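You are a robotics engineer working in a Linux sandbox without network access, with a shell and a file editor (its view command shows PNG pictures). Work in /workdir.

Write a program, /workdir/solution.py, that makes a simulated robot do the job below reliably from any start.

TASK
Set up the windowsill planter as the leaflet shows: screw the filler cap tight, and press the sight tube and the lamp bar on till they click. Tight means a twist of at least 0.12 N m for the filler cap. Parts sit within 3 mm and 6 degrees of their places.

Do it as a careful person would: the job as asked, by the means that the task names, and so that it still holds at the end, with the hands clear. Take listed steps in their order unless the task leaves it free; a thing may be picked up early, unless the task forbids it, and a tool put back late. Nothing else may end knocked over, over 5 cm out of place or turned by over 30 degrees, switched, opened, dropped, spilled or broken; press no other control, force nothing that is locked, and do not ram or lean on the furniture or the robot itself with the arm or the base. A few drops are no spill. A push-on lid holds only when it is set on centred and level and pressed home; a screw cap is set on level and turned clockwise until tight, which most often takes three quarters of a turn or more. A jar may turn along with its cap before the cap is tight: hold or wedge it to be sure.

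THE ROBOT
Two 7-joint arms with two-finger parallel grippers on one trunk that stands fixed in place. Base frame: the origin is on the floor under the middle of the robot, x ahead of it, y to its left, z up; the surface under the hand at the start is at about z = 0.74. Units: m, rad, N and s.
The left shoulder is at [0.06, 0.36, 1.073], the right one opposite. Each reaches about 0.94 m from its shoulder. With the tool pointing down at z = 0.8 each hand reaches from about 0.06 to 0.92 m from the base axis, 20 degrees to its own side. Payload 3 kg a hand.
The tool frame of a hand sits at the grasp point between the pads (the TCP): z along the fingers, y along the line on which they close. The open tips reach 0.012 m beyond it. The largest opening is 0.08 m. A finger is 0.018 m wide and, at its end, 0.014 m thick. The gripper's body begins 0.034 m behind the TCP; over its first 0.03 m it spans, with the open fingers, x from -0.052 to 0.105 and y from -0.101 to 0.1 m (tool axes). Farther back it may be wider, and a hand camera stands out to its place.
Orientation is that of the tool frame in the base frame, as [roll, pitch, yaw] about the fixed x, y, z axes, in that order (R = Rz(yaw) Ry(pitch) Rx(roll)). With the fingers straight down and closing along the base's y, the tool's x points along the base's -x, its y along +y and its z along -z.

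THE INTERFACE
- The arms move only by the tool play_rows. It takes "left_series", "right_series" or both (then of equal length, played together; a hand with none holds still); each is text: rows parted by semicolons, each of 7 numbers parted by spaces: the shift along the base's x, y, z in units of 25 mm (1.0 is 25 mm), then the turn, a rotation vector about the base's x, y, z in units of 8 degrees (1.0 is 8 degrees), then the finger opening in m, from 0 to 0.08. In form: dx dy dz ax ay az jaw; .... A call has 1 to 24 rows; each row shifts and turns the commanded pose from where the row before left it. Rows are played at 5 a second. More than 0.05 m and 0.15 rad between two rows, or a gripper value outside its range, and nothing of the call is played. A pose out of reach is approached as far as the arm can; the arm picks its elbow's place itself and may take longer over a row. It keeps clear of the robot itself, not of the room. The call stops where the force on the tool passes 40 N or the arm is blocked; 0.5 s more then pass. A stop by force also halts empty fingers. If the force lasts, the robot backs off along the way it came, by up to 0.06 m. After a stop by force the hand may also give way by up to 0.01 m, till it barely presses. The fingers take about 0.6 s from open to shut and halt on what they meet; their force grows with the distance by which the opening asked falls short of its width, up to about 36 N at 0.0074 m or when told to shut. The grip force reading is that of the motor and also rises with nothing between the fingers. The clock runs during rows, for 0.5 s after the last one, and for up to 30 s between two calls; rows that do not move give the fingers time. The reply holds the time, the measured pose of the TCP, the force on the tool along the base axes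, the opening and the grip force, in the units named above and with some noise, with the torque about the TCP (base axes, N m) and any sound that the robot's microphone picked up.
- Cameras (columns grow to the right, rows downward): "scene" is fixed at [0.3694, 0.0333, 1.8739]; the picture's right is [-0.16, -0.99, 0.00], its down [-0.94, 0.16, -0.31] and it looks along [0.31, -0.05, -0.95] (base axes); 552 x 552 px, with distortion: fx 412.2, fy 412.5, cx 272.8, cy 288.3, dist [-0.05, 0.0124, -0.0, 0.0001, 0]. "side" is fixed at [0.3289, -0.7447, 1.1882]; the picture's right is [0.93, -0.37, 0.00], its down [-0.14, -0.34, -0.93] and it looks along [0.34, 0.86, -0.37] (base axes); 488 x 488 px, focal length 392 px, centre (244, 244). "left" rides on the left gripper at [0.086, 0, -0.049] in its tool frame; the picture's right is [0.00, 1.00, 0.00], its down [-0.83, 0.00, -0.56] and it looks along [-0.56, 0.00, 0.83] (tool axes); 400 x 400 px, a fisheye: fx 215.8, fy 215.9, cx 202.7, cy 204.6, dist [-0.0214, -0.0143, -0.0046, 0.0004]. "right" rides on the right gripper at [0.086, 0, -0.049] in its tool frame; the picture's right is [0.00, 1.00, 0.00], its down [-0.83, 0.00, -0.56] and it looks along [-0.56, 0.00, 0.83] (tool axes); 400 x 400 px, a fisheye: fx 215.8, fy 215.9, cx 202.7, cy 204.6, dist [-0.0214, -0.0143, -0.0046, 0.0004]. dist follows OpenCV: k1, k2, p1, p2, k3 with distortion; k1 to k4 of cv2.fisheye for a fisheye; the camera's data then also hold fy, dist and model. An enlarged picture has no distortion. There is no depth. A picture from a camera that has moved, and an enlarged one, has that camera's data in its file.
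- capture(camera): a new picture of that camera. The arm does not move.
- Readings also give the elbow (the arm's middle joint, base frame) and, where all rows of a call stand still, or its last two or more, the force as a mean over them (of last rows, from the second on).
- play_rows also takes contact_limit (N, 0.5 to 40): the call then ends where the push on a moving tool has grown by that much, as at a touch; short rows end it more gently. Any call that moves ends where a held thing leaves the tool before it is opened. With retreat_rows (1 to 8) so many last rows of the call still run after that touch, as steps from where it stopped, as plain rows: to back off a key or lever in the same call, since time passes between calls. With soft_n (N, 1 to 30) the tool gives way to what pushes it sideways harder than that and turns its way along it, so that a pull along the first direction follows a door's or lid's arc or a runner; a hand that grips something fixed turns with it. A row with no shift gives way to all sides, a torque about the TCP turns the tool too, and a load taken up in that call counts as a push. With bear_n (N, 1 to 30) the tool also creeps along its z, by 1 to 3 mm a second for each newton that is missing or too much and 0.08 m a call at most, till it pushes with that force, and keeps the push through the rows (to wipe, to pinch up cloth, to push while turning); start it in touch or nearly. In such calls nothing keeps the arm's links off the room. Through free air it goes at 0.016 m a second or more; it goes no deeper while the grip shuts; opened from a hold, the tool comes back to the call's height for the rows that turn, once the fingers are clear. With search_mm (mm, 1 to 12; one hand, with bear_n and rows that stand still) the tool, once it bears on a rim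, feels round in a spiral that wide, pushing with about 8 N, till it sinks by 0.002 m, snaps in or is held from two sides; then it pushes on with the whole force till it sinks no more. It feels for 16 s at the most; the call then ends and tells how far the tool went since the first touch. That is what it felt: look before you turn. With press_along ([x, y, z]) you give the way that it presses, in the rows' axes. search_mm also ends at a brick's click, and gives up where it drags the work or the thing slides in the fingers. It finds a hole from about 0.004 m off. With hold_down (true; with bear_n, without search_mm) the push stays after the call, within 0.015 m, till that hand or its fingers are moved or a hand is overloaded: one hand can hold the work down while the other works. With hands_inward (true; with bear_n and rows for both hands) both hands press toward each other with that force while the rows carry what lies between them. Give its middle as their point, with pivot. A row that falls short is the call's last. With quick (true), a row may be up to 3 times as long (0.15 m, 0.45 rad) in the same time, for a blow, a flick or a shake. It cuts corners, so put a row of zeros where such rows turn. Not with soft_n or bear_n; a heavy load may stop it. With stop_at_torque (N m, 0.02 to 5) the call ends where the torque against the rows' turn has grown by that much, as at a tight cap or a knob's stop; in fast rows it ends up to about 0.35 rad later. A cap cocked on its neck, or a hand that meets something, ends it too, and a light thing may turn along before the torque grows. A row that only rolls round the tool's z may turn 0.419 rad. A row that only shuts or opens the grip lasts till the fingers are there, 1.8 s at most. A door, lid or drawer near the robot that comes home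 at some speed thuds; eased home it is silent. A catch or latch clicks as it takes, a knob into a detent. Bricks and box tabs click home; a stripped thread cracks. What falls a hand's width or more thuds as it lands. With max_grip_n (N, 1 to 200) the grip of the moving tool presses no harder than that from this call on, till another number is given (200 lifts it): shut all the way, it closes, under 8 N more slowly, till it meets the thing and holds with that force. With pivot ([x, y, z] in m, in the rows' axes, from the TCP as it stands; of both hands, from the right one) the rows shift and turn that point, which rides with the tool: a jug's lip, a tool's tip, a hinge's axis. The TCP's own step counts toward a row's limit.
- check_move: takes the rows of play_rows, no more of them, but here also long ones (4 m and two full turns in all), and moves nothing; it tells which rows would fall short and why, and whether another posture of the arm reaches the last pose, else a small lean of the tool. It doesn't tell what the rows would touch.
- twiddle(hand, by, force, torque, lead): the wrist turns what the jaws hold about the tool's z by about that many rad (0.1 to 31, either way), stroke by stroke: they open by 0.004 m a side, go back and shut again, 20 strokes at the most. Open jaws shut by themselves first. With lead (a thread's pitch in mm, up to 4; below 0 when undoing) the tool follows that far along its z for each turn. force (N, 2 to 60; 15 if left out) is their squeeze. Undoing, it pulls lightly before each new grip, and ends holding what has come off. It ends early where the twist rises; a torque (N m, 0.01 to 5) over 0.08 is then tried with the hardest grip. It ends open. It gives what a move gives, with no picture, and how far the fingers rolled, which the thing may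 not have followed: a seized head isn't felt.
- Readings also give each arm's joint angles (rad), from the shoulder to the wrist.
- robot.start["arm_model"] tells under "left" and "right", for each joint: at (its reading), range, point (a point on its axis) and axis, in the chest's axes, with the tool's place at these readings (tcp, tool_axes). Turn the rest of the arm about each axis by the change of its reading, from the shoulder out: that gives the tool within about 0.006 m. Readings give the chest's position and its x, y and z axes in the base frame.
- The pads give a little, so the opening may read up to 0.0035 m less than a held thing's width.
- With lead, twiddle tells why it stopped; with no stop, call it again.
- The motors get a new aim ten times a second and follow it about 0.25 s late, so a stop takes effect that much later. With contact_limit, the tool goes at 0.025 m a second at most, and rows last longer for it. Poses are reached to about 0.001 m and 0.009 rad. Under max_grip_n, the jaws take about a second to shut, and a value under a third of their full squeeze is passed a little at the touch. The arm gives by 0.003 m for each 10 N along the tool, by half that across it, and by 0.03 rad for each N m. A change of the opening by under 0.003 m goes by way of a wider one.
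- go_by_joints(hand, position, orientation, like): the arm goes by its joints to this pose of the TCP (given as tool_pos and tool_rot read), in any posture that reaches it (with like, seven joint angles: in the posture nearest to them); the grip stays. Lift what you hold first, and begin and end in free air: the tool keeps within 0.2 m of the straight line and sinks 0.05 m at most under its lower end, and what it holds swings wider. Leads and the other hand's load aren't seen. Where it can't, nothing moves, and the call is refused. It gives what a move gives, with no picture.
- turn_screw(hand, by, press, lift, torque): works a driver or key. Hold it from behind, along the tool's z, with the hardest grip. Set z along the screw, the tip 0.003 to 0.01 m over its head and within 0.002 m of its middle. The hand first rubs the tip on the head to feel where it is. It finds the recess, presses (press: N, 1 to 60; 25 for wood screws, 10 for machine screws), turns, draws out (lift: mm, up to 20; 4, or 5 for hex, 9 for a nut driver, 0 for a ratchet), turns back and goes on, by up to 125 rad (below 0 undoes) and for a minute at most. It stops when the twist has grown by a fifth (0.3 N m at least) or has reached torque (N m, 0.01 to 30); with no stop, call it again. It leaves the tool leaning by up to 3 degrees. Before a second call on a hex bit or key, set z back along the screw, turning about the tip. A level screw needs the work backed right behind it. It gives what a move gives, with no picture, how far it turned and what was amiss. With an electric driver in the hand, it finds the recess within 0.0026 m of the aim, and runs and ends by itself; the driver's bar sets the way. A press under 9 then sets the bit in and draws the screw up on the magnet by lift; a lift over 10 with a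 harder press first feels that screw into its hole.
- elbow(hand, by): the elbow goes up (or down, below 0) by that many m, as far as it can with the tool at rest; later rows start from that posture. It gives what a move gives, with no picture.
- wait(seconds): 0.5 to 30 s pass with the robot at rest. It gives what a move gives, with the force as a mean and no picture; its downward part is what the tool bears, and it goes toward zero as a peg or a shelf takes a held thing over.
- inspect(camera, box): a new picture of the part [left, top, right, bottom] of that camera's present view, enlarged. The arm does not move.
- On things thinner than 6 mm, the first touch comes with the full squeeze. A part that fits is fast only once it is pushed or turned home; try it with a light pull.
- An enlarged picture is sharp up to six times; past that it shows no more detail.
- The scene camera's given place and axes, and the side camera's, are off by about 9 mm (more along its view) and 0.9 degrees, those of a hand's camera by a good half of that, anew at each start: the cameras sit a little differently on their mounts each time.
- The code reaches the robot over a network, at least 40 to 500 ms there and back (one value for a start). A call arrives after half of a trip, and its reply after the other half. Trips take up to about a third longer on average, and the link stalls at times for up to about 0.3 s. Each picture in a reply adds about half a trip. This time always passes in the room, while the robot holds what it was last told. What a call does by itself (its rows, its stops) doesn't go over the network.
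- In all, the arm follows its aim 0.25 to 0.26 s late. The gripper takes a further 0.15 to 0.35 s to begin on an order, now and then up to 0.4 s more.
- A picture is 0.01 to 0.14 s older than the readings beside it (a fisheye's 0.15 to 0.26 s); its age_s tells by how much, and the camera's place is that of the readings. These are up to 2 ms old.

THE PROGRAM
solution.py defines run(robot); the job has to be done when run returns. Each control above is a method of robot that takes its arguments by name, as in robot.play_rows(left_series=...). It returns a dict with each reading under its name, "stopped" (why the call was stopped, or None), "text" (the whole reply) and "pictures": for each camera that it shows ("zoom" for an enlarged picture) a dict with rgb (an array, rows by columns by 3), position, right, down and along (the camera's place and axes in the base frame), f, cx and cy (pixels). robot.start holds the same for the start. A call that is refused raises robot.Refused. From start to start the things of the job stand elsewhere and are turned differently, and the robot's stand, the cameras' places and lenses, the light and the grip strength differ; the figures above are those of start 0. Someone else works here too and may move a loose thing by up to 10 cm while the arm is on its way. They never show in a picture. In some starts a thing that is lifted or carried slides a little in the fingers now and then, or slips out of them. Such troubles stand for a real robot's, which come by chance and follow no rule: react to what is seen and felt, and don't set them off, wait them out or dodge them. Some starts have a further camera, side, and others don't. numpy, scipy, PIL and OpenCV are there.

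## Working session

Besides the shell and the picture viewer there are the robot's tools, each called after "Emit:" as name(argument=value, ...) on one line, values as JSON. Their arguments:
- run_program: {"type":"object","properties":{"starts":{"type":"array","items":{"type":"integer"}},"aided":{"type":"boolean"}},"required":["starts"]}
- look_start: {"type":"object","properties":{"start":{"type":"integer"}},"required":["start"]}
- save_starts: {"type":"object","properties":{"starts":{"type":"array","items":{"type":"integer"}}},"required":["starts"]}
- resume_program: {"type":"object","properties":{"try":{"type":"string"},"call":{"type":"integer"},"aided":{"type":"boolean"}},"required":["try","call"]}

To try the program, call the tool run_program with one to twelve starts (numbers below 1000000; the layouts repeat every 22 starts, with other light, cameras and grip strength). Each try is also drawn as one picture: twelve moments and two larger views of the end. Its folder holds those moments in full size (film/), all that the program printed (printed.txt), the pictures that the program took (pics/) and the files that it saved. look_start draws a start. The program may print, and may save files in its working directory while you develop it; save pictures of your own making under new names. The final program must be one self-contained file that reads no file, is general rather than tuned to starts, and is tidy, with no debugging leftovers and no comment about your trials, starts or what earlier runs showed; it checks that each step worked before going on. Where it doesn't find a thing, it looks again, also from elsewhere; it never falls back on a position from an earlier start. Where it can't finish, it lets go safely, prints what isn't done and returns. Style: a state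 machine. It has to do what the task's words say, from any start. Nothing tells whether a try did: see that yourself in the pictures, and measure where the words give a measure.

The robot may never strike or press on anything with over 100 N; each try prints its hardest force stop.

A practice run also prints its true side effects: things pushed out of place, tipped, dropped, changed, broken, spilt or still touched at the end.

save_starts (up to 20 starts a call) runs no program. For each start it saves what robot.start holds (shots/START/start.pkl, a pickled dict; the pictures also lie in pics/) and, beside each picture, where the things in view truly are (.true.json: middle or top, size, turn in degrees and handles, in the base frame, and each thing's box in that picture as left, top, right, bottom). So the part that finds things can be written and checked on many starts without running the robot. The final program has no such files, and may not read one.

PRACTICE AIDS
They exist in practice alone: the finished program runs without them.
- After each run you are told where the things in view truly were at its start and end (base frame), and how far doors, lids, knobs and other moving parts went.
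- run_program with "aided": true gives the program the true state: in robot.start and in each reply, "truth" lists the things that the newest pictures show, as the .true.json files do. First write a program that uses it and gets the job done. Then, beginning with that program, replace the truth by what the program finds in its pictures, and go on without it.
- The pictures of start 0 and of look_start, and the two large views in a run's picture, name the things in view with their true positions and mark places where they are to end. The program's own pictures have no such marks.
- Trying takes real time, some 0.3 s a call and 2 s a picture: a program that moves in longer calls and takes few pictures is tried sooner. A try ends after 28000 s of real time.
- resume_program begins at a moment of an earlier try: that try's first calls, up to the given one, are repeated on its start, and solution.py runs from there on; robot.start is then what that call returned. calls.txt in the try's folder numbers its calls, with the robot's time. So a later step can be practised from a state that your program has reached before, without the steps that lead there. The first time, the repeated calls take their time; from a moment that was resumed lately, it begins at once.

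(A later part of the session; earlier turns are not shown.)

Emit:
run_program(starts=[44,48,49,51,53,55,58,59,60,61,64,65], aided=true)

```text
start 44: the program ran to its end; ended at 1091 s after 690 calls; force stops 0; side effects: none; picture: runs/024_start44/film.png
truly, at the start (base frame, m): planter tank middle [0.725, 0.138, 0.77], turned -94.0 degrees; level float middle [0.505, 0.265, 0.78], turned -18.0 degrees; planter deck middle [0.724, 0.553, 0.756], turned 0.0 degrees; net pot middle [0.499, 0.052, 0.761], turned 93.0 degrees; seedling middle [0.587, 0.045, 0.774], turned -145.0 degrees; seedling dome middle [0.617, -0.097, 0.776], turned -90.0 degrees; net pot middle [0.601, 0.274, 0.761], turned 10.0 degrees; seedling middle [0.838, 0.076, 0.774], turned 99.0 degrees; seedling dome middle [0.731, -0.112, 0.776], turned 16.0 degrees; net pot middle [0.852, 0.44, 0.765], turned -151.0 degrees; seedling middle [0.487, -0.198, 0.774], turned 33.0 degrees; seedling dome middle [0.945, -0.181, 0.772], turned -31.0 degrees; lamp post middle [0.837, -0.22, 0.845], turned -90.0 degrees; sight tube middle [0.717, 0.453, 0.769], turned 141.0 degrees; filler cap middle [0.849, 0.278, 0.748], turned 71.0 degrees; lamp bar middle [0.712, -0.246, 0.753], turned 0.0 degrees
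truly, at the end (base frame, m): planter tank middle [0.727, 0.138, 0.77], turned -94.0 degrees; level float middle [0.714, 0.264, 0.785], turned -102.0 degrees; planter deck middle [0.716, 0.138, 0.807], turned -94.0 degrees; net pot middle [0.713, 0.209, 0.794], turned 39.0 degrees; seedling middle [0.703, 0.07, 0.81], turned -170.0 degrees; seedling dome middle [0.714, 0.21, 0.837], turned -64.0 degrees; net pot middle [0.709, 0.138, 0.794], turned -4.0 degrees; seedling middle [0.709, 0.137, 0.81], turned -105.0 degrees; seedling dome middle [0.709, 0.139, 0.837], turned 23.0 degrees; net pot middle [0.703, 0.07, 0.794], turned -95.0 degrees; seedling middle [0.713, 0.209, 0.81], turned 9.0 degrees; seedling dome middle [0.703, 0.071, 0.837], turned 55.0 degrees; lamp post middle [0.528, -0.467, 0.753], turned 74.0 degrees; sight tube middle [0.716, 0.263, 0.83], turned 129.0 degrees; filler cap middle [0.7, 0.015, 0.813], turned -176.0 degrees; lamp bar middle [0.712, -0.246, 0.753], turned 0.0 degrees
Setback: the post is not where it was
Setback: the post is not where it was
Setback: the post is not where it was
Setback: the post is not where it was
Setback: the post is not where it was
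Setback: the post is not where it was
Setback: the post is not where it was
Setback: no post is to be seen
Setback: the post is not where it was
Setback: the post is not where it was
Setback: the post is not where it was
Setback: the post is not where it was
Setback: no post is to be seen
Setback: no post is to be seen
Not done: post, bar

start 48: the program ran to its end; ended at 736 s after 305 calls; force stops 0; side effects: none; picture: runs/024_start48/film.png
truly, at the start (base frame, m): planter tank middle [0.513, 0.139, 0.77], turned -48.0 degrees; level float middle [0.765, 0.421, 0.784], turned 112.0 degrees; planter deck middle [0.667, 0.513, 0.756], turned 0.0 degrees; net pot middle [0.557, 0.388, 0.765], turned -126.0 degrees; seedling middle [0.817, -0.178, 0.778], turned -143.0 degrees; seedling dome middle [0.437, -0.164, 0.772], turned -136.0 degrees; net pot middle [0.67, 0.41, 0.765], turned -90.0 degrees; seedling middle [0.535, -0.136, 0.778], turned 4.0 degrees; seedling dome middle [0.766, 0.128, 0.772], turned -83.0 degrees; net pot middle [0.761, 0.243, 0.761], turned 24.0 degrees; seedling middle [0.741, 0.06, 0.774], turned -70.0 degrees; seedling dome middle [0.643, -0.127, 0.776], turned -124.0 degrees; lamp post middle [0.787, -0.22, 0.845], turned -90.0 degrees; sight tube middle [0.627, 0.357, 0.769], turned -90.0 degrees; filler cap middle [0.803, 0.359, 0.752], turned -20.0 degrees; lamp bar middle [0.662, -0.246, 0.753], turned 0.0 degrees
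truly, at the end (base frame, m): planter tank middle [0.514, 0.14, 0.77], turned -48.0 degrees; level float middle [0.594, 0.045, 0.785], turned 64.0 degrees; planter deck middle [0.505, 0.132, 0.807], turned 132.0 degrees; net pot middle [0.557, 0.388, 0.765], turned -126.0 degrees; seedling middle [0.817, -0.178, 0.778], turned -143.0 degrees; seedling dome middle [0.437, -0.164, 0.772], turned -136.0 degrees; net pot middle [0.67, 0.41, 0.765], turned -90.0 degrees; seedling middle [0.535, -0.136, 0.778], turned 4.0 degrees; seedling dome middle [0.766, 0.128, 0.772], turned -83.0 degrees; net pot middle [0.761, 0.243, 0.761], turned 24.0 degrees; seedling middle [0.741, 0.06, 0.774], turned -70.0 degrees; seedling dome middle [0.643, -0.127, 0.776], turned -124.0 degrees; lamp post middle [0.787, -0.22, 0.845], turned -90.0 degrees; sight tube middle [0.627, 0.357, 0.769], turned -90.0 degrees; filler cap middle [0.803, 0.359, 0.752], turned -20.0 degrees; lamp bar middle [0.662, -0.246, 0.753], turned 0.0 degrees
Setback: the tank is not where it was
Setback: the tank is not where it was
Setback: the tank is not where it was
Setback: the tank is not where it was
Setback: no hand can get at the cap
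Setback: no hand can get at the cap
Setback: no hand can get at the cap
Setback: no hand can get at the cap
Setback: no hand can get at the cap
Setback: no hand can get at the cap
Setback: no hand can get at the cap
Setback: no hand can get at the cap
Setback: no hand can get at the cap
Setback: no hand can get at the cap
Not done: cap, tube, pot, pot, pot, seedling, seedling, seedling, dome, dome, dome, post, bar

start 49: the program ran to its end; ended at 1612 s after 950 calls; force stops 0; side effects: pl lamp is still touched; picture: runs/024_start49/film.png
truly, at the start (base frame, m): planter tank middle [0.464, 0.036, 0.77], turned 50.0 degrees; level float middle [0.681, 0.247, 0.784], turned -124.0 degrees; planter deck middle [0.667, 0.413, 0.756], turned 0.0 degrees; net pot middle [0.585, 0.31, 0.765], turned -90.0 degrees; seedling middle [0.442, -0.274, 0.774], turned -164.0 degrees; seedling dome middle [0.747, -0.031, 0.772], turned 78.0 degrees; net pot middle [0.67, 0.31, 0.765], turned -90.0 degrees; seedling middle [0.6, -0.256, 0.778], turned -91.0 degrees; seedling dome middle [0.657, -0.194, 0.776], turned -91.0 degrees; net pot middle [0.775, 0.282, 0.765], turned 37.0 degrees; seedling middle [0.683, -0.255, 0.778], turned -173.0 degrees; seedling dome middle [0.768, 0.108, 0.772], turned 130.0 degrees; lamp post middle [0.779, -0.321, 0.845], turned -91.0 degrees; sight tube middle [0.418, 0.255, 0.765], turned 111.0 degrees; filler cap middle [0.67, 0.062, 0.748], turned 120.0 degrees; lamp bar middle [0.653, -0.344, 0.753], turned -1.0 degrees
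truly, at the end (base frame, m): planter tank middle [0.471, 0.033, 0.77], turned 48.0 degrees; level float middle [0.557, 0.124, 0.785], turned -66.0 degrees; planter deck middle [0.482, 0.025, 0.807], turned -132.0 degrees; net pot middle [0.476, 0.03, 0.794], turned -101.0 degrees; seedling middle [0.523, 0.08, 0.81], turned -136.0 degrees; seedling dome middle [0.476, 0.03, 0.837], turned 86.0 degrees; net pot middle [0.523, 0.081, 0.794], turned 148.0 degrees; seedling middle [0.476, 0.029, 0.81], turned -122.0 degrees; seedling dome middle [0.429, -0.022, 0.837], turned -73.0 degrees; net pot middle [0.43, -0.022, 0.794], turned 45.0 degrees; seedling middle [0.43, -0.021, 0.81], turned -125.0 degrees; seedling dome middle [0.523, 0.08, 0.837], turned 141.0 degrees; lamp post middle [0.534, -0.025, 0.842], turned -42.0 degrees; sight tube middle [0.559, 0.122, 0.83], turned 110.0 degrees; filler cap middle [0.393, -0.062, 0.813], turned -101.0 degrees; lamp bar middle [0.248, -0.554, 1.044], turned -107.0 degrees
Setback: the dome is not where it was
Setback: the post is not where it was
the post is not seen at its seat
Setback: the tank is not where it was
Setback: the tank is not where it was
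Setback: the tank is not where it was
Setback: the tank is not where it was
Setback: the tank is not where it was
Setback: the tank is not where it was
Setback: the tank is not where it was
Setback: the tank is not where it was
Setback: the tank is not where it was
Setback: the tank is not where it was
Setback: the tank is not where it was
Setback: the tank is not where it was
Not done: bar

start 51: the program ran to its end; ended at 1008 s after 459 calls; force stops 0; side effects: pl seedling is still touched; picture: runs/024_start51/film.png
truly, at the start (base frame, m): planter tank middle [0.506, 0.078, 0.77], turned 125.0 degrees; level float middle [0.638, 0.36, 0.784], turned 149.0 degrees; planter deck middle [0.667, 0.463, 0.756], turned 0.0 degrees; net pot middle [0.539, 0.359, 0.765], turned -3.0 degrees; seedling middle [0.786, -0.052, 0.774], turned -126.0 degrees; seedling dome middle [0.593, -0.155, 0.776], turned 86.0 degrees; net pot middle [0.735, 0.3, 0.765], turned 154.0 degrees; seedling middle [0.61, -0.393, 0.774], turned 161.0 degrees; seedling dome middle [0.785, 0.093, 0.772], turned 128.0 degrees; net pot middle [0.805, 0.301, 0.765], turned 2.0 degrees; seedling middle [0.726, -0.166, 0.778], turned -35.0 degrees; seedling dome middle [0.704, 0.16, 0.772], turned 88.0 degrees; lamp post middle [0.787, -0.27, 0.845], turned -90.0 degrees; sight tube middle [0.466, 0.278, 0.765], turned 2.0 degrees; filler cap middle [0.773, 0.193, 0.748], turned 144.0 degrees; lamp bar middle [0.662, -0.296, 0.753], turned 0.0 degrees
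truly, at the end (base frame, m): planter tank middle [0.509, 0.079, 0.77], turned 125.0 degrees; level float middle [0.442, 0.184, 0.785], turned 94.0 degrees; planter deck middle [0.52, 0.086, 0.807], turned -55.0 degrees; net pot middle [0.512, 0.082, 0.794], turned 12.0 degrees; seedling middle [0.512, 0.081, 0.81], turned -87.0 degrees; seedling dome middle [0.593, -0.155, 0.776], turned 86.0 degrees; net pot middle [0.472, 0.14, 0.794], turned 113.0 degrees; seedling middle [0.61, -0.393, 0.774], turned 161.0 degrees; seedling dome middle [0.785, 0.093, 0.772], turned 128.0 degrees; net pot middle [0.553, 0.024, 0.794], turned -23.0 degrees; seedling middle [0.28, -0.574, 1.014], turned -18.0 degrees; seedling dome middle [0.704, 0.16, 0.772], turned 88.0 degrees; lamp post middle [0.787, -0.27, 0.845], turned -90.0 degrees; sight tube middle [0.442, 0.184, 0.83], turned 37.0 degrees; filler cap middle [0.584, -0.02, 0.813], turned -98.0 degrees; lamp bar middle [0.662, -0.296, 0.753], turned 0.0 degrees
Setback: stopped in row 1 (left hand): the held thing left the tool; the commanded pose is now the measured one
Setback: the seedling is not between the pads
Setback: the seedling is not between the pads
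Setback: the seedling is not between the pads
Setback: the seedling is not between the pads
Setback: the seedling is not between the pads
Setback: the seedling is not between the pads
Setback: the seedling is not between the pads
Setback: the seedling is not between the pads
Setback: the seedling is not between the pads
Setback: the seedling is not between the pads
Setback: the seedling is not between the pads
Setback: the seedling is not between the pads
Setback: the seedling is not between the pads
Not done: seedling, seedling, dome, dome, dome, post, bar

start 53: the program ran to its end; ended at 1634 s after 938 calls; force stops 1, the hardest at 41 N; side effects: pl lamp is still touched; picture: runs/024_start53/film.png
truly, at the start (base frame, m): planter tank middle [0.661, 0.109, 0.77], turned -90.0 degrees; level float middle [0.422, 0.29, 0.78], turned 44.0 degrees; planter deck middle [0.641, 0.507, 0.756], turned 0.0 degrees; net pot middle [0.541, 0.354, 0.765], turned -48.0 degrees; seedling middle [0.415, -0.061, 0.774], turned -163.0 degrees; seedling dome middle [0.549, -0.165, 0.776], turned 158.0 degrees; net pot middle [0.456, 0.157, 0.761], turned -74.0 degrees; seedling middle [0.534, 0.144, 0.774], turned -80.0 degrees; seedling dome middle [0.662, -0.147, 0.776], turned -90.0 degrees; net pot middle [0.792, 0.183, 0.761], turned 108.0 degrees; seedling middle [0.909, -0.172, 0.774], turned 23.0 degrees; seedling dome middle [0.776, -0.18, 0.776], turned -66.0 degrees; lamp post middle [0.787, -0.27, 0.845], turned -90.0 degrees; sight tube middle [0.503, -0.003, 0.765], turned -106.0 degrees; filler cap middle [0.527, 0.245, 0.748], turned 64.0 degrees; lamp bar middle [0.662, -0.296, 0.753], turned 0.0 degrees
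truly, at the end (base frame, m): planter tank middle [0.664, 0.106, 0.77], turned -90.0 degrees; level float middle [0.643, 0.231, 0.785], turned -36.0 degrees; planter deck middle [0.653, 0.106, 0.807], turned -90.0 degrees; net pot middle [0.646, 0.035, 0.794], turned -117.0 degrees; seedling middle [0.646, 0.105, 0.81], turned -133.0 degrees; seedling dome middle [0.645, 0.035, 0.837], turned 168.0 degrees; net pot middle [0.645, 0.175, 0.794], turned -124.0 degrees; seedling middle [0.644, 0.174, 0.81], turned -119.0 degrees; seedling dome middle [0.645, 0.176, 0.837], turned 61.0 degrees; net pot middle [0.645, 0.107, 0.794], turned 109.0 degrees; seedling middle [0.646, 0.037, 0.81], turned 60.0 degrees; seedling dome middle [0.646, 0.107, 0.837], turned -44.0 degrees; lamp post middle [0.723, 0.107, 0.846], turned -90.0 degrees; sight tube middle [0.644, 0.23, 0.83], turned -95.0 degrees; filler cap middle [0.645, -0.018, 0.813], turned 83.0 degrees; lamp bar middle [0.248, -0.558, 1.051], turned -107.0 degrees
Setback: the dome is not where it was
Setback: stopped in row 2 (right hand): the force on the tool passed its limit at 41 N (the readings are from after the stop); the commanded pose is now the measured one
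Setback: the post is not where it was
Setback: the tank is not where it was
Setback: the tank is not where it was
Setback: the tank is not where it was
Setback: the tank is not where it was
Setback: the tank is not where it was
Setback: the tank is not where it was
Setback: the tank is not where it was
Setback: the tank is not where it was
Setback: the tank is not where it was
Setback: the tank is not where it was
Setback: the tank is not where it was
Not done: bar

start 55: the program ran to its end; ended at 1258 s after 610 calls; force stops 0; side effects: none; picture: runs/024_start55/film.png
truly, at the start (base frame, m): planter tank middle [0.707, 0.085, 0.77], turned -90.0 degrees; level float middle [0.813, 0.202, 0.78], turned -78.0 degrees; planter deck middle [0.717, 0.463, 0.756], turned 0.0 degrees; net pot middle [0.442, 0.296, 0.761], turned 64.0 degrees; seedling middle [0.551, -0.065, 0.774], turned 144.0 degrees; seedling dome middle [0.814, -0.164, 0.776], turned 1.0 degrees; net pot middle [0.563, 0.219, 0.761], turned 25.0 degrees; seedling middle [0.85, 0.095, 0.774], turned -123.0 degrees; seedling dome middle [0.72, -0.189, 0.776], turned -41.0 degrees; net pot middle [0.765, 0.329, 0.765], turned 131.0 degrees; seedling middle [0.57, -0.313, 0.778], turned -88.0 degrees; seedling dome middle [0.824, -0.05, 0.772], turned 5.0 degrees; lamp post middle [0.837, -0.27, 0.845], turned -90.0 degrees; sight tube middle [0.571, 0.097, 0.765], turned -126.0 degrees; filler cap middle [0.905, 0.331, 0.748], turned -179.0 degrees; lamp bar middle [0.712, -0.296, 0.753], turned 0.0 degrees
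truly, at the end (base frame, m): planter tank middle [0.715, 0.083, 0.77], turned -92.0 degrees; level float middle [0.698, 0.208, 0.785], turned -160.0 degrees; planter deck middle [0.703, 0.083, 0.807], turned -92.0 degrees; net pot middle [0.692, 0.013, 0.794], turned 3.0 degrees; seedling middle [0.696, 0.085, 0.81], turned 161.0 degrees; seedling dome middle [0.691, 0.013, 0.837], turned 9.0 degrees; net pot middle [0.698, 0.155, 0.794], turned -37.0 degrees; seedling middle [0.698, 0.154, 0.81], turned 27.0 degrees; seedling dome middle [0.698, 0.154, 0.837], turned -22.0 degrees; net pot middle [0.697, 0.083, 0.794], turned 101.0 degrees; seedling middle [0.693, 0.012, 0.81], turned -50.0 degrees; seedling dome middle [0.697, 0.083, 0.837], turned 23.0 degrees; lamp post middle [0.772, 0.08, 0.847], turned -92.0 degrees; sight tube middle [0.7, 0.207, 0.83], turned -118.0 degrees; filler cap middle [0.691, -0.04, 0.813], turned -110.0 degrees; lamp bar middle [0.727, 0.081, 0.943], turned -92.0 degrees
Setback: the post is not where it was
The planter is set up.

start 58: the program did not end by itself; ended at 1906 s after 406 calls; force stops 0; side effects: none; picture: runs/024_start58/film.png
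truly, at the start (base frame, m): planter tank middle [0.757, 0.035, 0.77], turned -90.0 degrees; level float middle [0.565, -0.003, 0.78], turned -108.0 degrees; planter deck middle [0.758, 0.421, 0.756], turned 0.0 degrees; net pot middle [0.638, 0.032, 0.761], turned 86.0 degrees; seedling middle [0.639, -0.031, 0.774], turned -116.0 degrees; seedling dome middle [0.884, -0.025, 0.772], turned -111.0 degrees; net pot middle [0.568, 0.18, 0.761], turned -63.0 degrees; seedling middle [0.582, -0.094, 0.774], turned 54.0 degrees; seedling dome middle [0.502, -0.173, 0.772], turned 165.0 degrees; net pot middle [0.687, 0.266, 0.765], turned -27.0 degrees; seedling middle [0.645, -0.105, 0.774], turned 24.0 degrees; seedling dome middle [0.768, -0.226, 0.776], turned -117.0 degrees; lamp post middle [0.887, -0.32, 0.845], turned -90.0 degrees; sight tube middle [0.482, 0.203, 0.765], turned -147.0 degrees; filler cap middle [0.863, 0.179, 0.748], turned 86.0 degrees; lamp bar middle [0.762, -0.346, 0.753], turned 0.0 degrees
truly, at the end (base frame, m): planter tank middle [0.758, 0.035, 0.77], turned -90.0 degrees; level float middle [0.738, 0.16, 0.785], turned -158.0 degrees; planter deck middle [0.746, 0.035, 0.807], turned -90.0 degrees; net pot middle [0.638, 0.032, 0.761], turned 86.0 degrees; seedling middle [0.639, -0.031, 0.774], turned -116.0 degrees; seedling dome middle [0.884, -0.025, 0.772], turned -111.0 degrees; net pot middle [0.568, 0.18, 0.761], turned -63.0 degrees; seedling middle [0.582, -0.094, 0.774], turned 54.0 degrees; seedling dome middle [0.502, -0.173, 0.772], turned 165.0 degrees; net pot middle [0.687, 0.266, 0.765], turned -27.0 degrees; seedling middle [0.645, -0.105, 0.774], turned 24.0 degrees; seedling dome middle [0.768, -0.226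, 0.776], turned -117.0 degrees; lamp post middle [0.887, -0.32, 0.845], turned -90.0 degrees; sight tube middle [0.482, 0.203, 0.765], turned -147.0 degrees; filler cap middle [0.863, 0.179, 0.748], turned 86.0 degrees; lamp bar middle [0.762, -0.346, 0.753], turned 0.0 degrees

start 59: the program ran to its end; ended at 1240 s after 610 calls; force stops 0; side effects: none; picture: runs/024_start59/film.png
truly, at the start (base frame, m): planter tank middle [0.649, 0.025, 0.77], turned -7.0 degrees; level float middle [0.518, 0.146, 0.78], turned 126.0 degrees; planter deck middle [0.667, 0.413, 0.756], turned 0.0 degrees; net pot middle [0.632, 0.272, 0.765], turned 136.0 degrees; seedling middle [0.374, -0.286, 0.774], turned -99.0 degrees; seedling dome middle [0.463, -0.156, 0.772], turned 126.0 degrees; net pot middle [0.764, 0.156, 0.761], turned -86.0 degrees; seedling middle [0.891, -0.342, 0.774], turned -143.0 degrees; seedling dome middle [0.884, -0.235, 0.772], turned 167.0 degrees; net pot middle [0.712, 0.287, 0.765], turned -40.0 degrees; seedling middle [0.686, -0.25, 0.778], turned -66.0 degrees; seedling dome middle [0.707, -0.187, 0.776], turned 169.0 degrees; lamp post middle [0.787, -0.32, 0.845], turned -90.0 degrees; sight tube middle [0.434, 0.232, 0.765], turned -36.0 degrees; filler cap middle [0.69, 0.155, 0.748], turned -21.0 degrees; lamp bar middle [0.662, -0.346, 0.753], turned 0.0 degrees
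truly, at the end (base frame, m): planter tank middle [0.649, 0.026, 0.77], turned -7.0 degrees; level float middle [0.523, 0.021, 0.785], turned 139.0 degrees; planter deck middle [0.647, 0.014, 0.807], turned -7.0 degrees; net pot middle [0.576, 0.016, 0.794], turned 138.0 degrees; seedling middle [0.577, 0.016, 0.81], turned -97.0 degrees; seedling dome middle [0.716, -0.002, 0.837], turned 129.0 degrees; net pot middle [0.646, 0.006, 0.794], turned -144.0 degrees; seedling middle [0.717, -0.003, 0.81], turned -111.0 degrees; seedling dome middle [0.646, 0.007, 0.837], turned 10.0 degrees; net pot middle [0.715, -0.002, 0.794], turned -58.0 degrees; seedling middle [0.646, 0.007, 0.81], turned -23.0 degrees; seedling dome middle [0.577, 0.016, 0.837], turned -178.0 degrees; lamp post middle [0.656, 0.083, 0.847], turned -97.0 degrees; sight tube middle [0.523, 0.022, 0.83], turned -52.0 degrees; filler cap middle [0.769, -0.009, 0.813], turned -61.0 degrees; lamp bar middle [0.651, 0.038, 0.943], turned -7.0 degrees
The planter is set up.

start 60: the program ran to its end; ended at 964 s after 495 calls; force stops 0; side effects: none; picture: runs/024_start60/film.png
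truly, at the start (base frame, m): planter tank middle [0.657, 0.035, 0.77], turned -90.0 degrees; level float middle [0.582, 0.516, 0.78], turned 106.0 degrees; planter deck middle [0.655, 0.393, 0.756], turned -1.0 degrees; net pot middle [0.563, 0.297, 0.765], turned 79.0 degrees; seedling middle [0.413, -0.238, 0.774], turned 139.0 degrees; seedling dome middle [0.792, -0.22, 0.776], turned 93.0 degrees; net pot middle [0.656, 0.29, 0.765], turned -91.0 degrees; seedling middle [0.378, -0.151, 0.774], turned 159.0 degrees; seedling dome middle [0.475, -0.016, 0.772], turned -148.0 degrees; net pot middle [0.924, 0.298, 0.761], turned -180.0 degrees; seedling middle [0.788, -0.051, 0.774], turned -100.0 degrees; seedling dome middle [0.644, -0.221, 0.776], turned -10.0 degrees; lamp post middle [0.787, -0.32, 0.845], turned -90.0 degrees; sight tube middle [0.785, 0.049, 0.765], turned -83.0 degrees; filler cap middle [0.487, 0.092, 0.748], turned -88.0 degrees; lamp bar middle [0.662, -0.346, 0.753], turned 0.0 degrees
truly, at the end (base frame, m): planter tank middle [0.66, 0.039, 0.77], turned -91.0 degrees; level float middle [0.653, -0.087, 0.785], turned 5.0 degrees; planter deck middle [0.647, 0.04, 0.807], turned 89.0 degrees; net pot middle [0.653, -0.031, 0.794], turned 157.0 degrees; seedling middle [0.413, -0.238, 0.774], turned 139.0 degrees; seedling dome middle [0.792, -0.22, 0.776], turned 93.0 degrees; net pot middle [0.654, 0.041, 0.794], turned -93.0 degrees; seedling middle [0.378, -0.151, 0.774], turned 159.0 degrees; seedling dome middle [0.475, -0.016, 0.772], turned -148.0 degrees; net pot middle [0.924, 0.298, 0.761], turned -180.0 degrees; seedling middle [0.788, -0.051, 0.774], turned -100.0 degrees; seedling dome middle [0.644, -0.221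, 0.776], turned -10.0 degrees; lamp post middle [0.787, -0.32, 0.845], turned -90.0 degrees; sight tube middle [0.652, -0.084, 0.83], turned 55.0 degrees; filler cap middle [0.658, 0.164, 0.813], turned -86.0 degrees; lamp bar middle [0.662, -0.346, 0.753], turned 0.0 degrees
Setback: the cap is not where it was
Setback: there is no place to look from
Setback: there is no place to look from
Setback: there is no place to look from
Setback: there is no place to look from
Setback: there is no place to look from
Setback: there is no place to look from
Setback: there is no place to look from
Setback: there is no place to look from
Setback: there is no place to look from
Setback: there is no place to look from
Setback: there is no place to look from
Setback: there is no place to look from
Setback: there is no place to look from
Not done: pot, seedling, seedling, seedling, dome, dome, dome, post, bar

start 61: the program did not end by itself; ended at 1901 s after 456 calls; force stops 0; side effects: none; picture: runs/024_start61/film.png
truly, at the start (base frame, m): planter tank middle [0.714, 0.049, 0.77], turned -87.0 degrees; level float middle [0.863, 0.289, 0.784], turned 98.0 degrees; planter deck middle [0.717, 0.413, 0.756], turned 0.0 degrees; net pot middle [0.491, 0.103, 0.761], turned -29.0 degrees; seedling middle [0.566, -0.36, 0.778], turned 114.0 degrees; seedling dome middle [0.598, -0.234, 0.776], turned 45.0 degrees; net pot middle [0.572, 0.143, 0.761], turned -32.0 degrees; seedling middle [0.498, -0.283, 0.774], turned -3.0 degrees; seedling dome middle [0.512, -0.049, 0.772], turned -122.0 degrees; net pot middle [0.805, 0.31, 0.765], turned -90.0 degrees; seedling middle [0.847, 0.144, 0.774], turned -180.0 degrees; seedling dome middle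 [0.928, -0.272, 0.772], turned -48.0 degrees; lamp post middle [0.837, -0.32, 0.845], turned -90.0 degrees; sight tube middle [0.688, 0.316, 0.769], turned -7.0 degrees; filler cap middle [0.835, 0.074, 0.748], turned 2.0 degrees; lamp bar middle [0.712, -0.346, 0.753], turned 0.0 degrees
truly, at the end (base frame, m): planter tank middle [0.715, 0.05, 0.77], turned -87.0 degrees; level float middle [0.688, 0.172, 0.785], turned -179.0 degrees; planter deck middle [0.702, 0.049, 0.807], turned -87.0 degrees; net pot middle [0.491, 0.103, 0.761], turned -29.0 degrees; seedling middle [0.566, -0.36, 0.778], turned 114.0 degrees; seedling dome middle [0.598, -0.234, 0.776], turned 45.0 degrees; net pot middle [0.572, 0.143, 0.761], turned -32.0 degrees; seedling middle [0.498, -0.283, 0.774], turned -3.0 degrees; seedling dome middle [0.512, -0.049, 0.772], turned -122.0 degrees; net pot middle [0.805, 0.31, 0.765], turned -90.0 degrees; seedling middle [0.459, 0.3, 0.774], turned -30.0 degrees; seedling dome middle [0.928, -0.272, 0.772], turned -48.0 degrees; lamp post middle [0.837, -0.32, 0.845], turned -90.0 degrees; sight tube middle [0.688, 0.316, 0.769], turned -7.0 degrees; filler cap middle [0.835, 0.074, 0.748], turned 2.0 degrees; lamp bar middle [0.712, -0.346, 0.753], turned 0.0 degrees

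start 64: the program ran to its end; ended at 801 s after 417 calls; force stops 0; side effects: none; picture: runs/024_start64/film.png
truly, at the start (base frame, m): planter tank middle [0.707, 0.135, 0.77], turned -90.0 degrees; level float middle [0.535, 0.19, 0.78], turned -129.0 degrees; planter deck middle [0.711, 0.517, 0.756], turned 0.0 degrees; net pot middle [0.508, 0.302, 0.761], turned -136.0 degrees; seedling middle [0.467, -0.04, 0.774], turned -22.0 degrees; seedling dome middle [0.585, 0.033, 0.772], turned -154.0 degrees; net pot middle [0.591, 0.275, 0.761], turned 173.0 degrees; seedling middle [0.838, 0.087, 0.774], turned -111.0 degrees; seedling dome middle [0.929, -0.26, 0.772], turned 134.0 degrees; net pot middle [0.839, 0.213, 0.761], turned -151.0 degrees; seedling middle [0.828, -0.159, 0.778], turned 3.0 degrees; seedling dome middle [0.746, -0.128, 0.776], turned -122.0 degrees; lamp post middle [0.837, -0.22, 0.845], turned -90.0 degrees; sight tube middle [0.828, 0.282, 0.765], turned 100.0 degrees; filler cap middle [0.829, 0.384, 0.752], turned 163.0 degrees; lamp bar middle [0.712, -0.246, 0.753], turned 0.0 degrees
truly, at the end (base frame, m): planter tank middle [0.739, 0.125, 0.77], turned -104.0 degrees; level float middle [0.748, 0.252, 0.785], turned 148.0 degrees; planter deck middle [0.727, 0.128, 0.807], turned -104.0 degrees; net pot middle [0.508, 0.302, 0.761], turned -136.0 degrees; seedling middle [0.467, -0.04, 0.774], turned -22.0 degrees; seedling dome middle [0.585, 0.033, 0.772], turned -154.0 degrees; net pot middle [0.591, 0.275, 0.761], turned 173.0 degrees; seedling middle [0.838, 0.087, 0.774], turned -111.0 degrees; seedling dome middle [0.929, -0.26, 0.772], turned 134.0 degrees; net pot middle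 [0.839, 0.213, 0.761], turned -151.0 degrees; seedling middle [0.828, -0.159, 0.778], turned 3.0 degrees; seedling dome middle [0.746, -0.128, 0.776], turned -122.0 degrees; lamp post middle [0.837, -0.22, 0.845], turned -90.0 degrees; sight tube middle [0.828, 0.282, 0.765], turned 100.0 degrees; filler cap middle [0.689, 0.01, 0.813], turned 168.0 degrees; lamp bar middle [0.712, -0.246, 0.753], turned 0.0 degrees
Setback: the tube is not where it was
Setback: the tube is not where it was
Setback: the tube is not where it was
Setback: the tube is not where it was
Setback: the tube is not where it was
Setback: the tube is not where it was
Setback: the tube is not where it was
Setback: the tube is not where it was
Setback: the tube is not where it was
Setback: the tube is not where it was
Setback: the tube is not where it was
Setback: the tube is not where it was
Setback: the tube is not where it was
Setback: the tube is not where it was
Not done: tube, pot, pot, pot, seedling, seedling, seedling, dome, dome, dome, post, bar

start 65: the program ran to its end; ended at 1447 s after 876 calls; force stops 0; side effects: pl lamp is still touched; picture: runs/024_start65/film.png
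truly, at the start (base frame, m): planter tank middle [0.641, -0.025, 0.77], turned -3.0 degrees; level float middle [0.508, 0.096, 0.78], turned 179.0 degrees; planter deck middle [0.652, 0.463, 0.756], turned -3.0 degrees; net pot middle [0.641, 0.107, 0.761], turned 92.0 degrees; seedling middle [0.52, -0.308, 0.778], turned 96.0 degrees; seedling dome middle [0.546, -0.199, 0.776], turned 136.0 degrees; net pot middle [0.669, 0.336, 0.765], turned 35.0 degrees; seedling middle [0.451, -0.032, 0.774], turned 105.0 degrees; seedling dome middle [0.403, -0.188, 0.772], turned 169.0 degrees; net pot middle [0.461, 0.214, 0.761], turned 160.0 degrees; seedling middle [0.66, -0.141, 0.774], turned -176.0 degrees; seedling dome middle [0.885, -0.285, 0.772], turned -148.0 degrees; lamp post middle [0.787, -0.32, 0.845], turned -90.0 degrees; sight tube middle [0.721, 0.102, 0.765], turned -171.0 degrees; filler cap middle [0.586, 0.208, 0.748], turned 170.0 degrees; lamp bar middle [0.662, -0.346, 0.753], turned 0.0 degrees
truly, at the end (base frame, m): planter tank middle [0.643, -0.021, 0.77], turned -3.0 degrees; level float middle [0.518, -0.034, 0.785], turned -154.0 degrees; planter deck middle [0.642, -0.033, 0.807], turned -3.0 degrees; net pot middle [0.642, -0.04, 0.794], turned 58.0 degrees; seedling middle [0.573, -0.036, 0.81], turned 103.0 degrees; seedling dome middle [0.643, -0.04, 0.837], turned 143.0 degrees; net pot middle [0.712, -0.045, 0.794], turned 2.0 degrees; seedling middle [0.643, -0.041, 0.81], turned 41.0 degrees; seedling dome middle [0.571, -0.036, 0.837], turned 176.0 degrees; net pot middle [0.572, -0.038, 0.794], turned 176.0 degrees; seedling middle [0.714, -0.044, 0.81], turned 151.0 degrees; seedling dome middle [0.714, -0.045,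 0.837], turned -132.0 degrees; lamp post middle [0.646, 0.038, 0.846], turned -93.0 degrees; sight tube middle [0.518, -0.033, 0.83], turned 166.0 degrees; filler cap middle [0.765, -0.048, 0.813], turned 143.0 degrees; lamp bar middle [0.247, -0.555, 1.044], turned -107.0 degrees
Setback: the tube is not where it was
Setback: the tank is not where it was
Setback: the tank is not where it was
Setback: the tank is not where it was
Setback: the tank is not where it was
Setback: the bar is not where it was
Setback: the tank is not where it was
Setback: the tank is not where it was
Setback: the bar is not where it was
Setback: the tank is not where it was
Setback: the tank is not where it was
Setback: the tank is not where it was
Setback: the bar is not where it was
Setback: the tank is not where it was
Not done: bar
```

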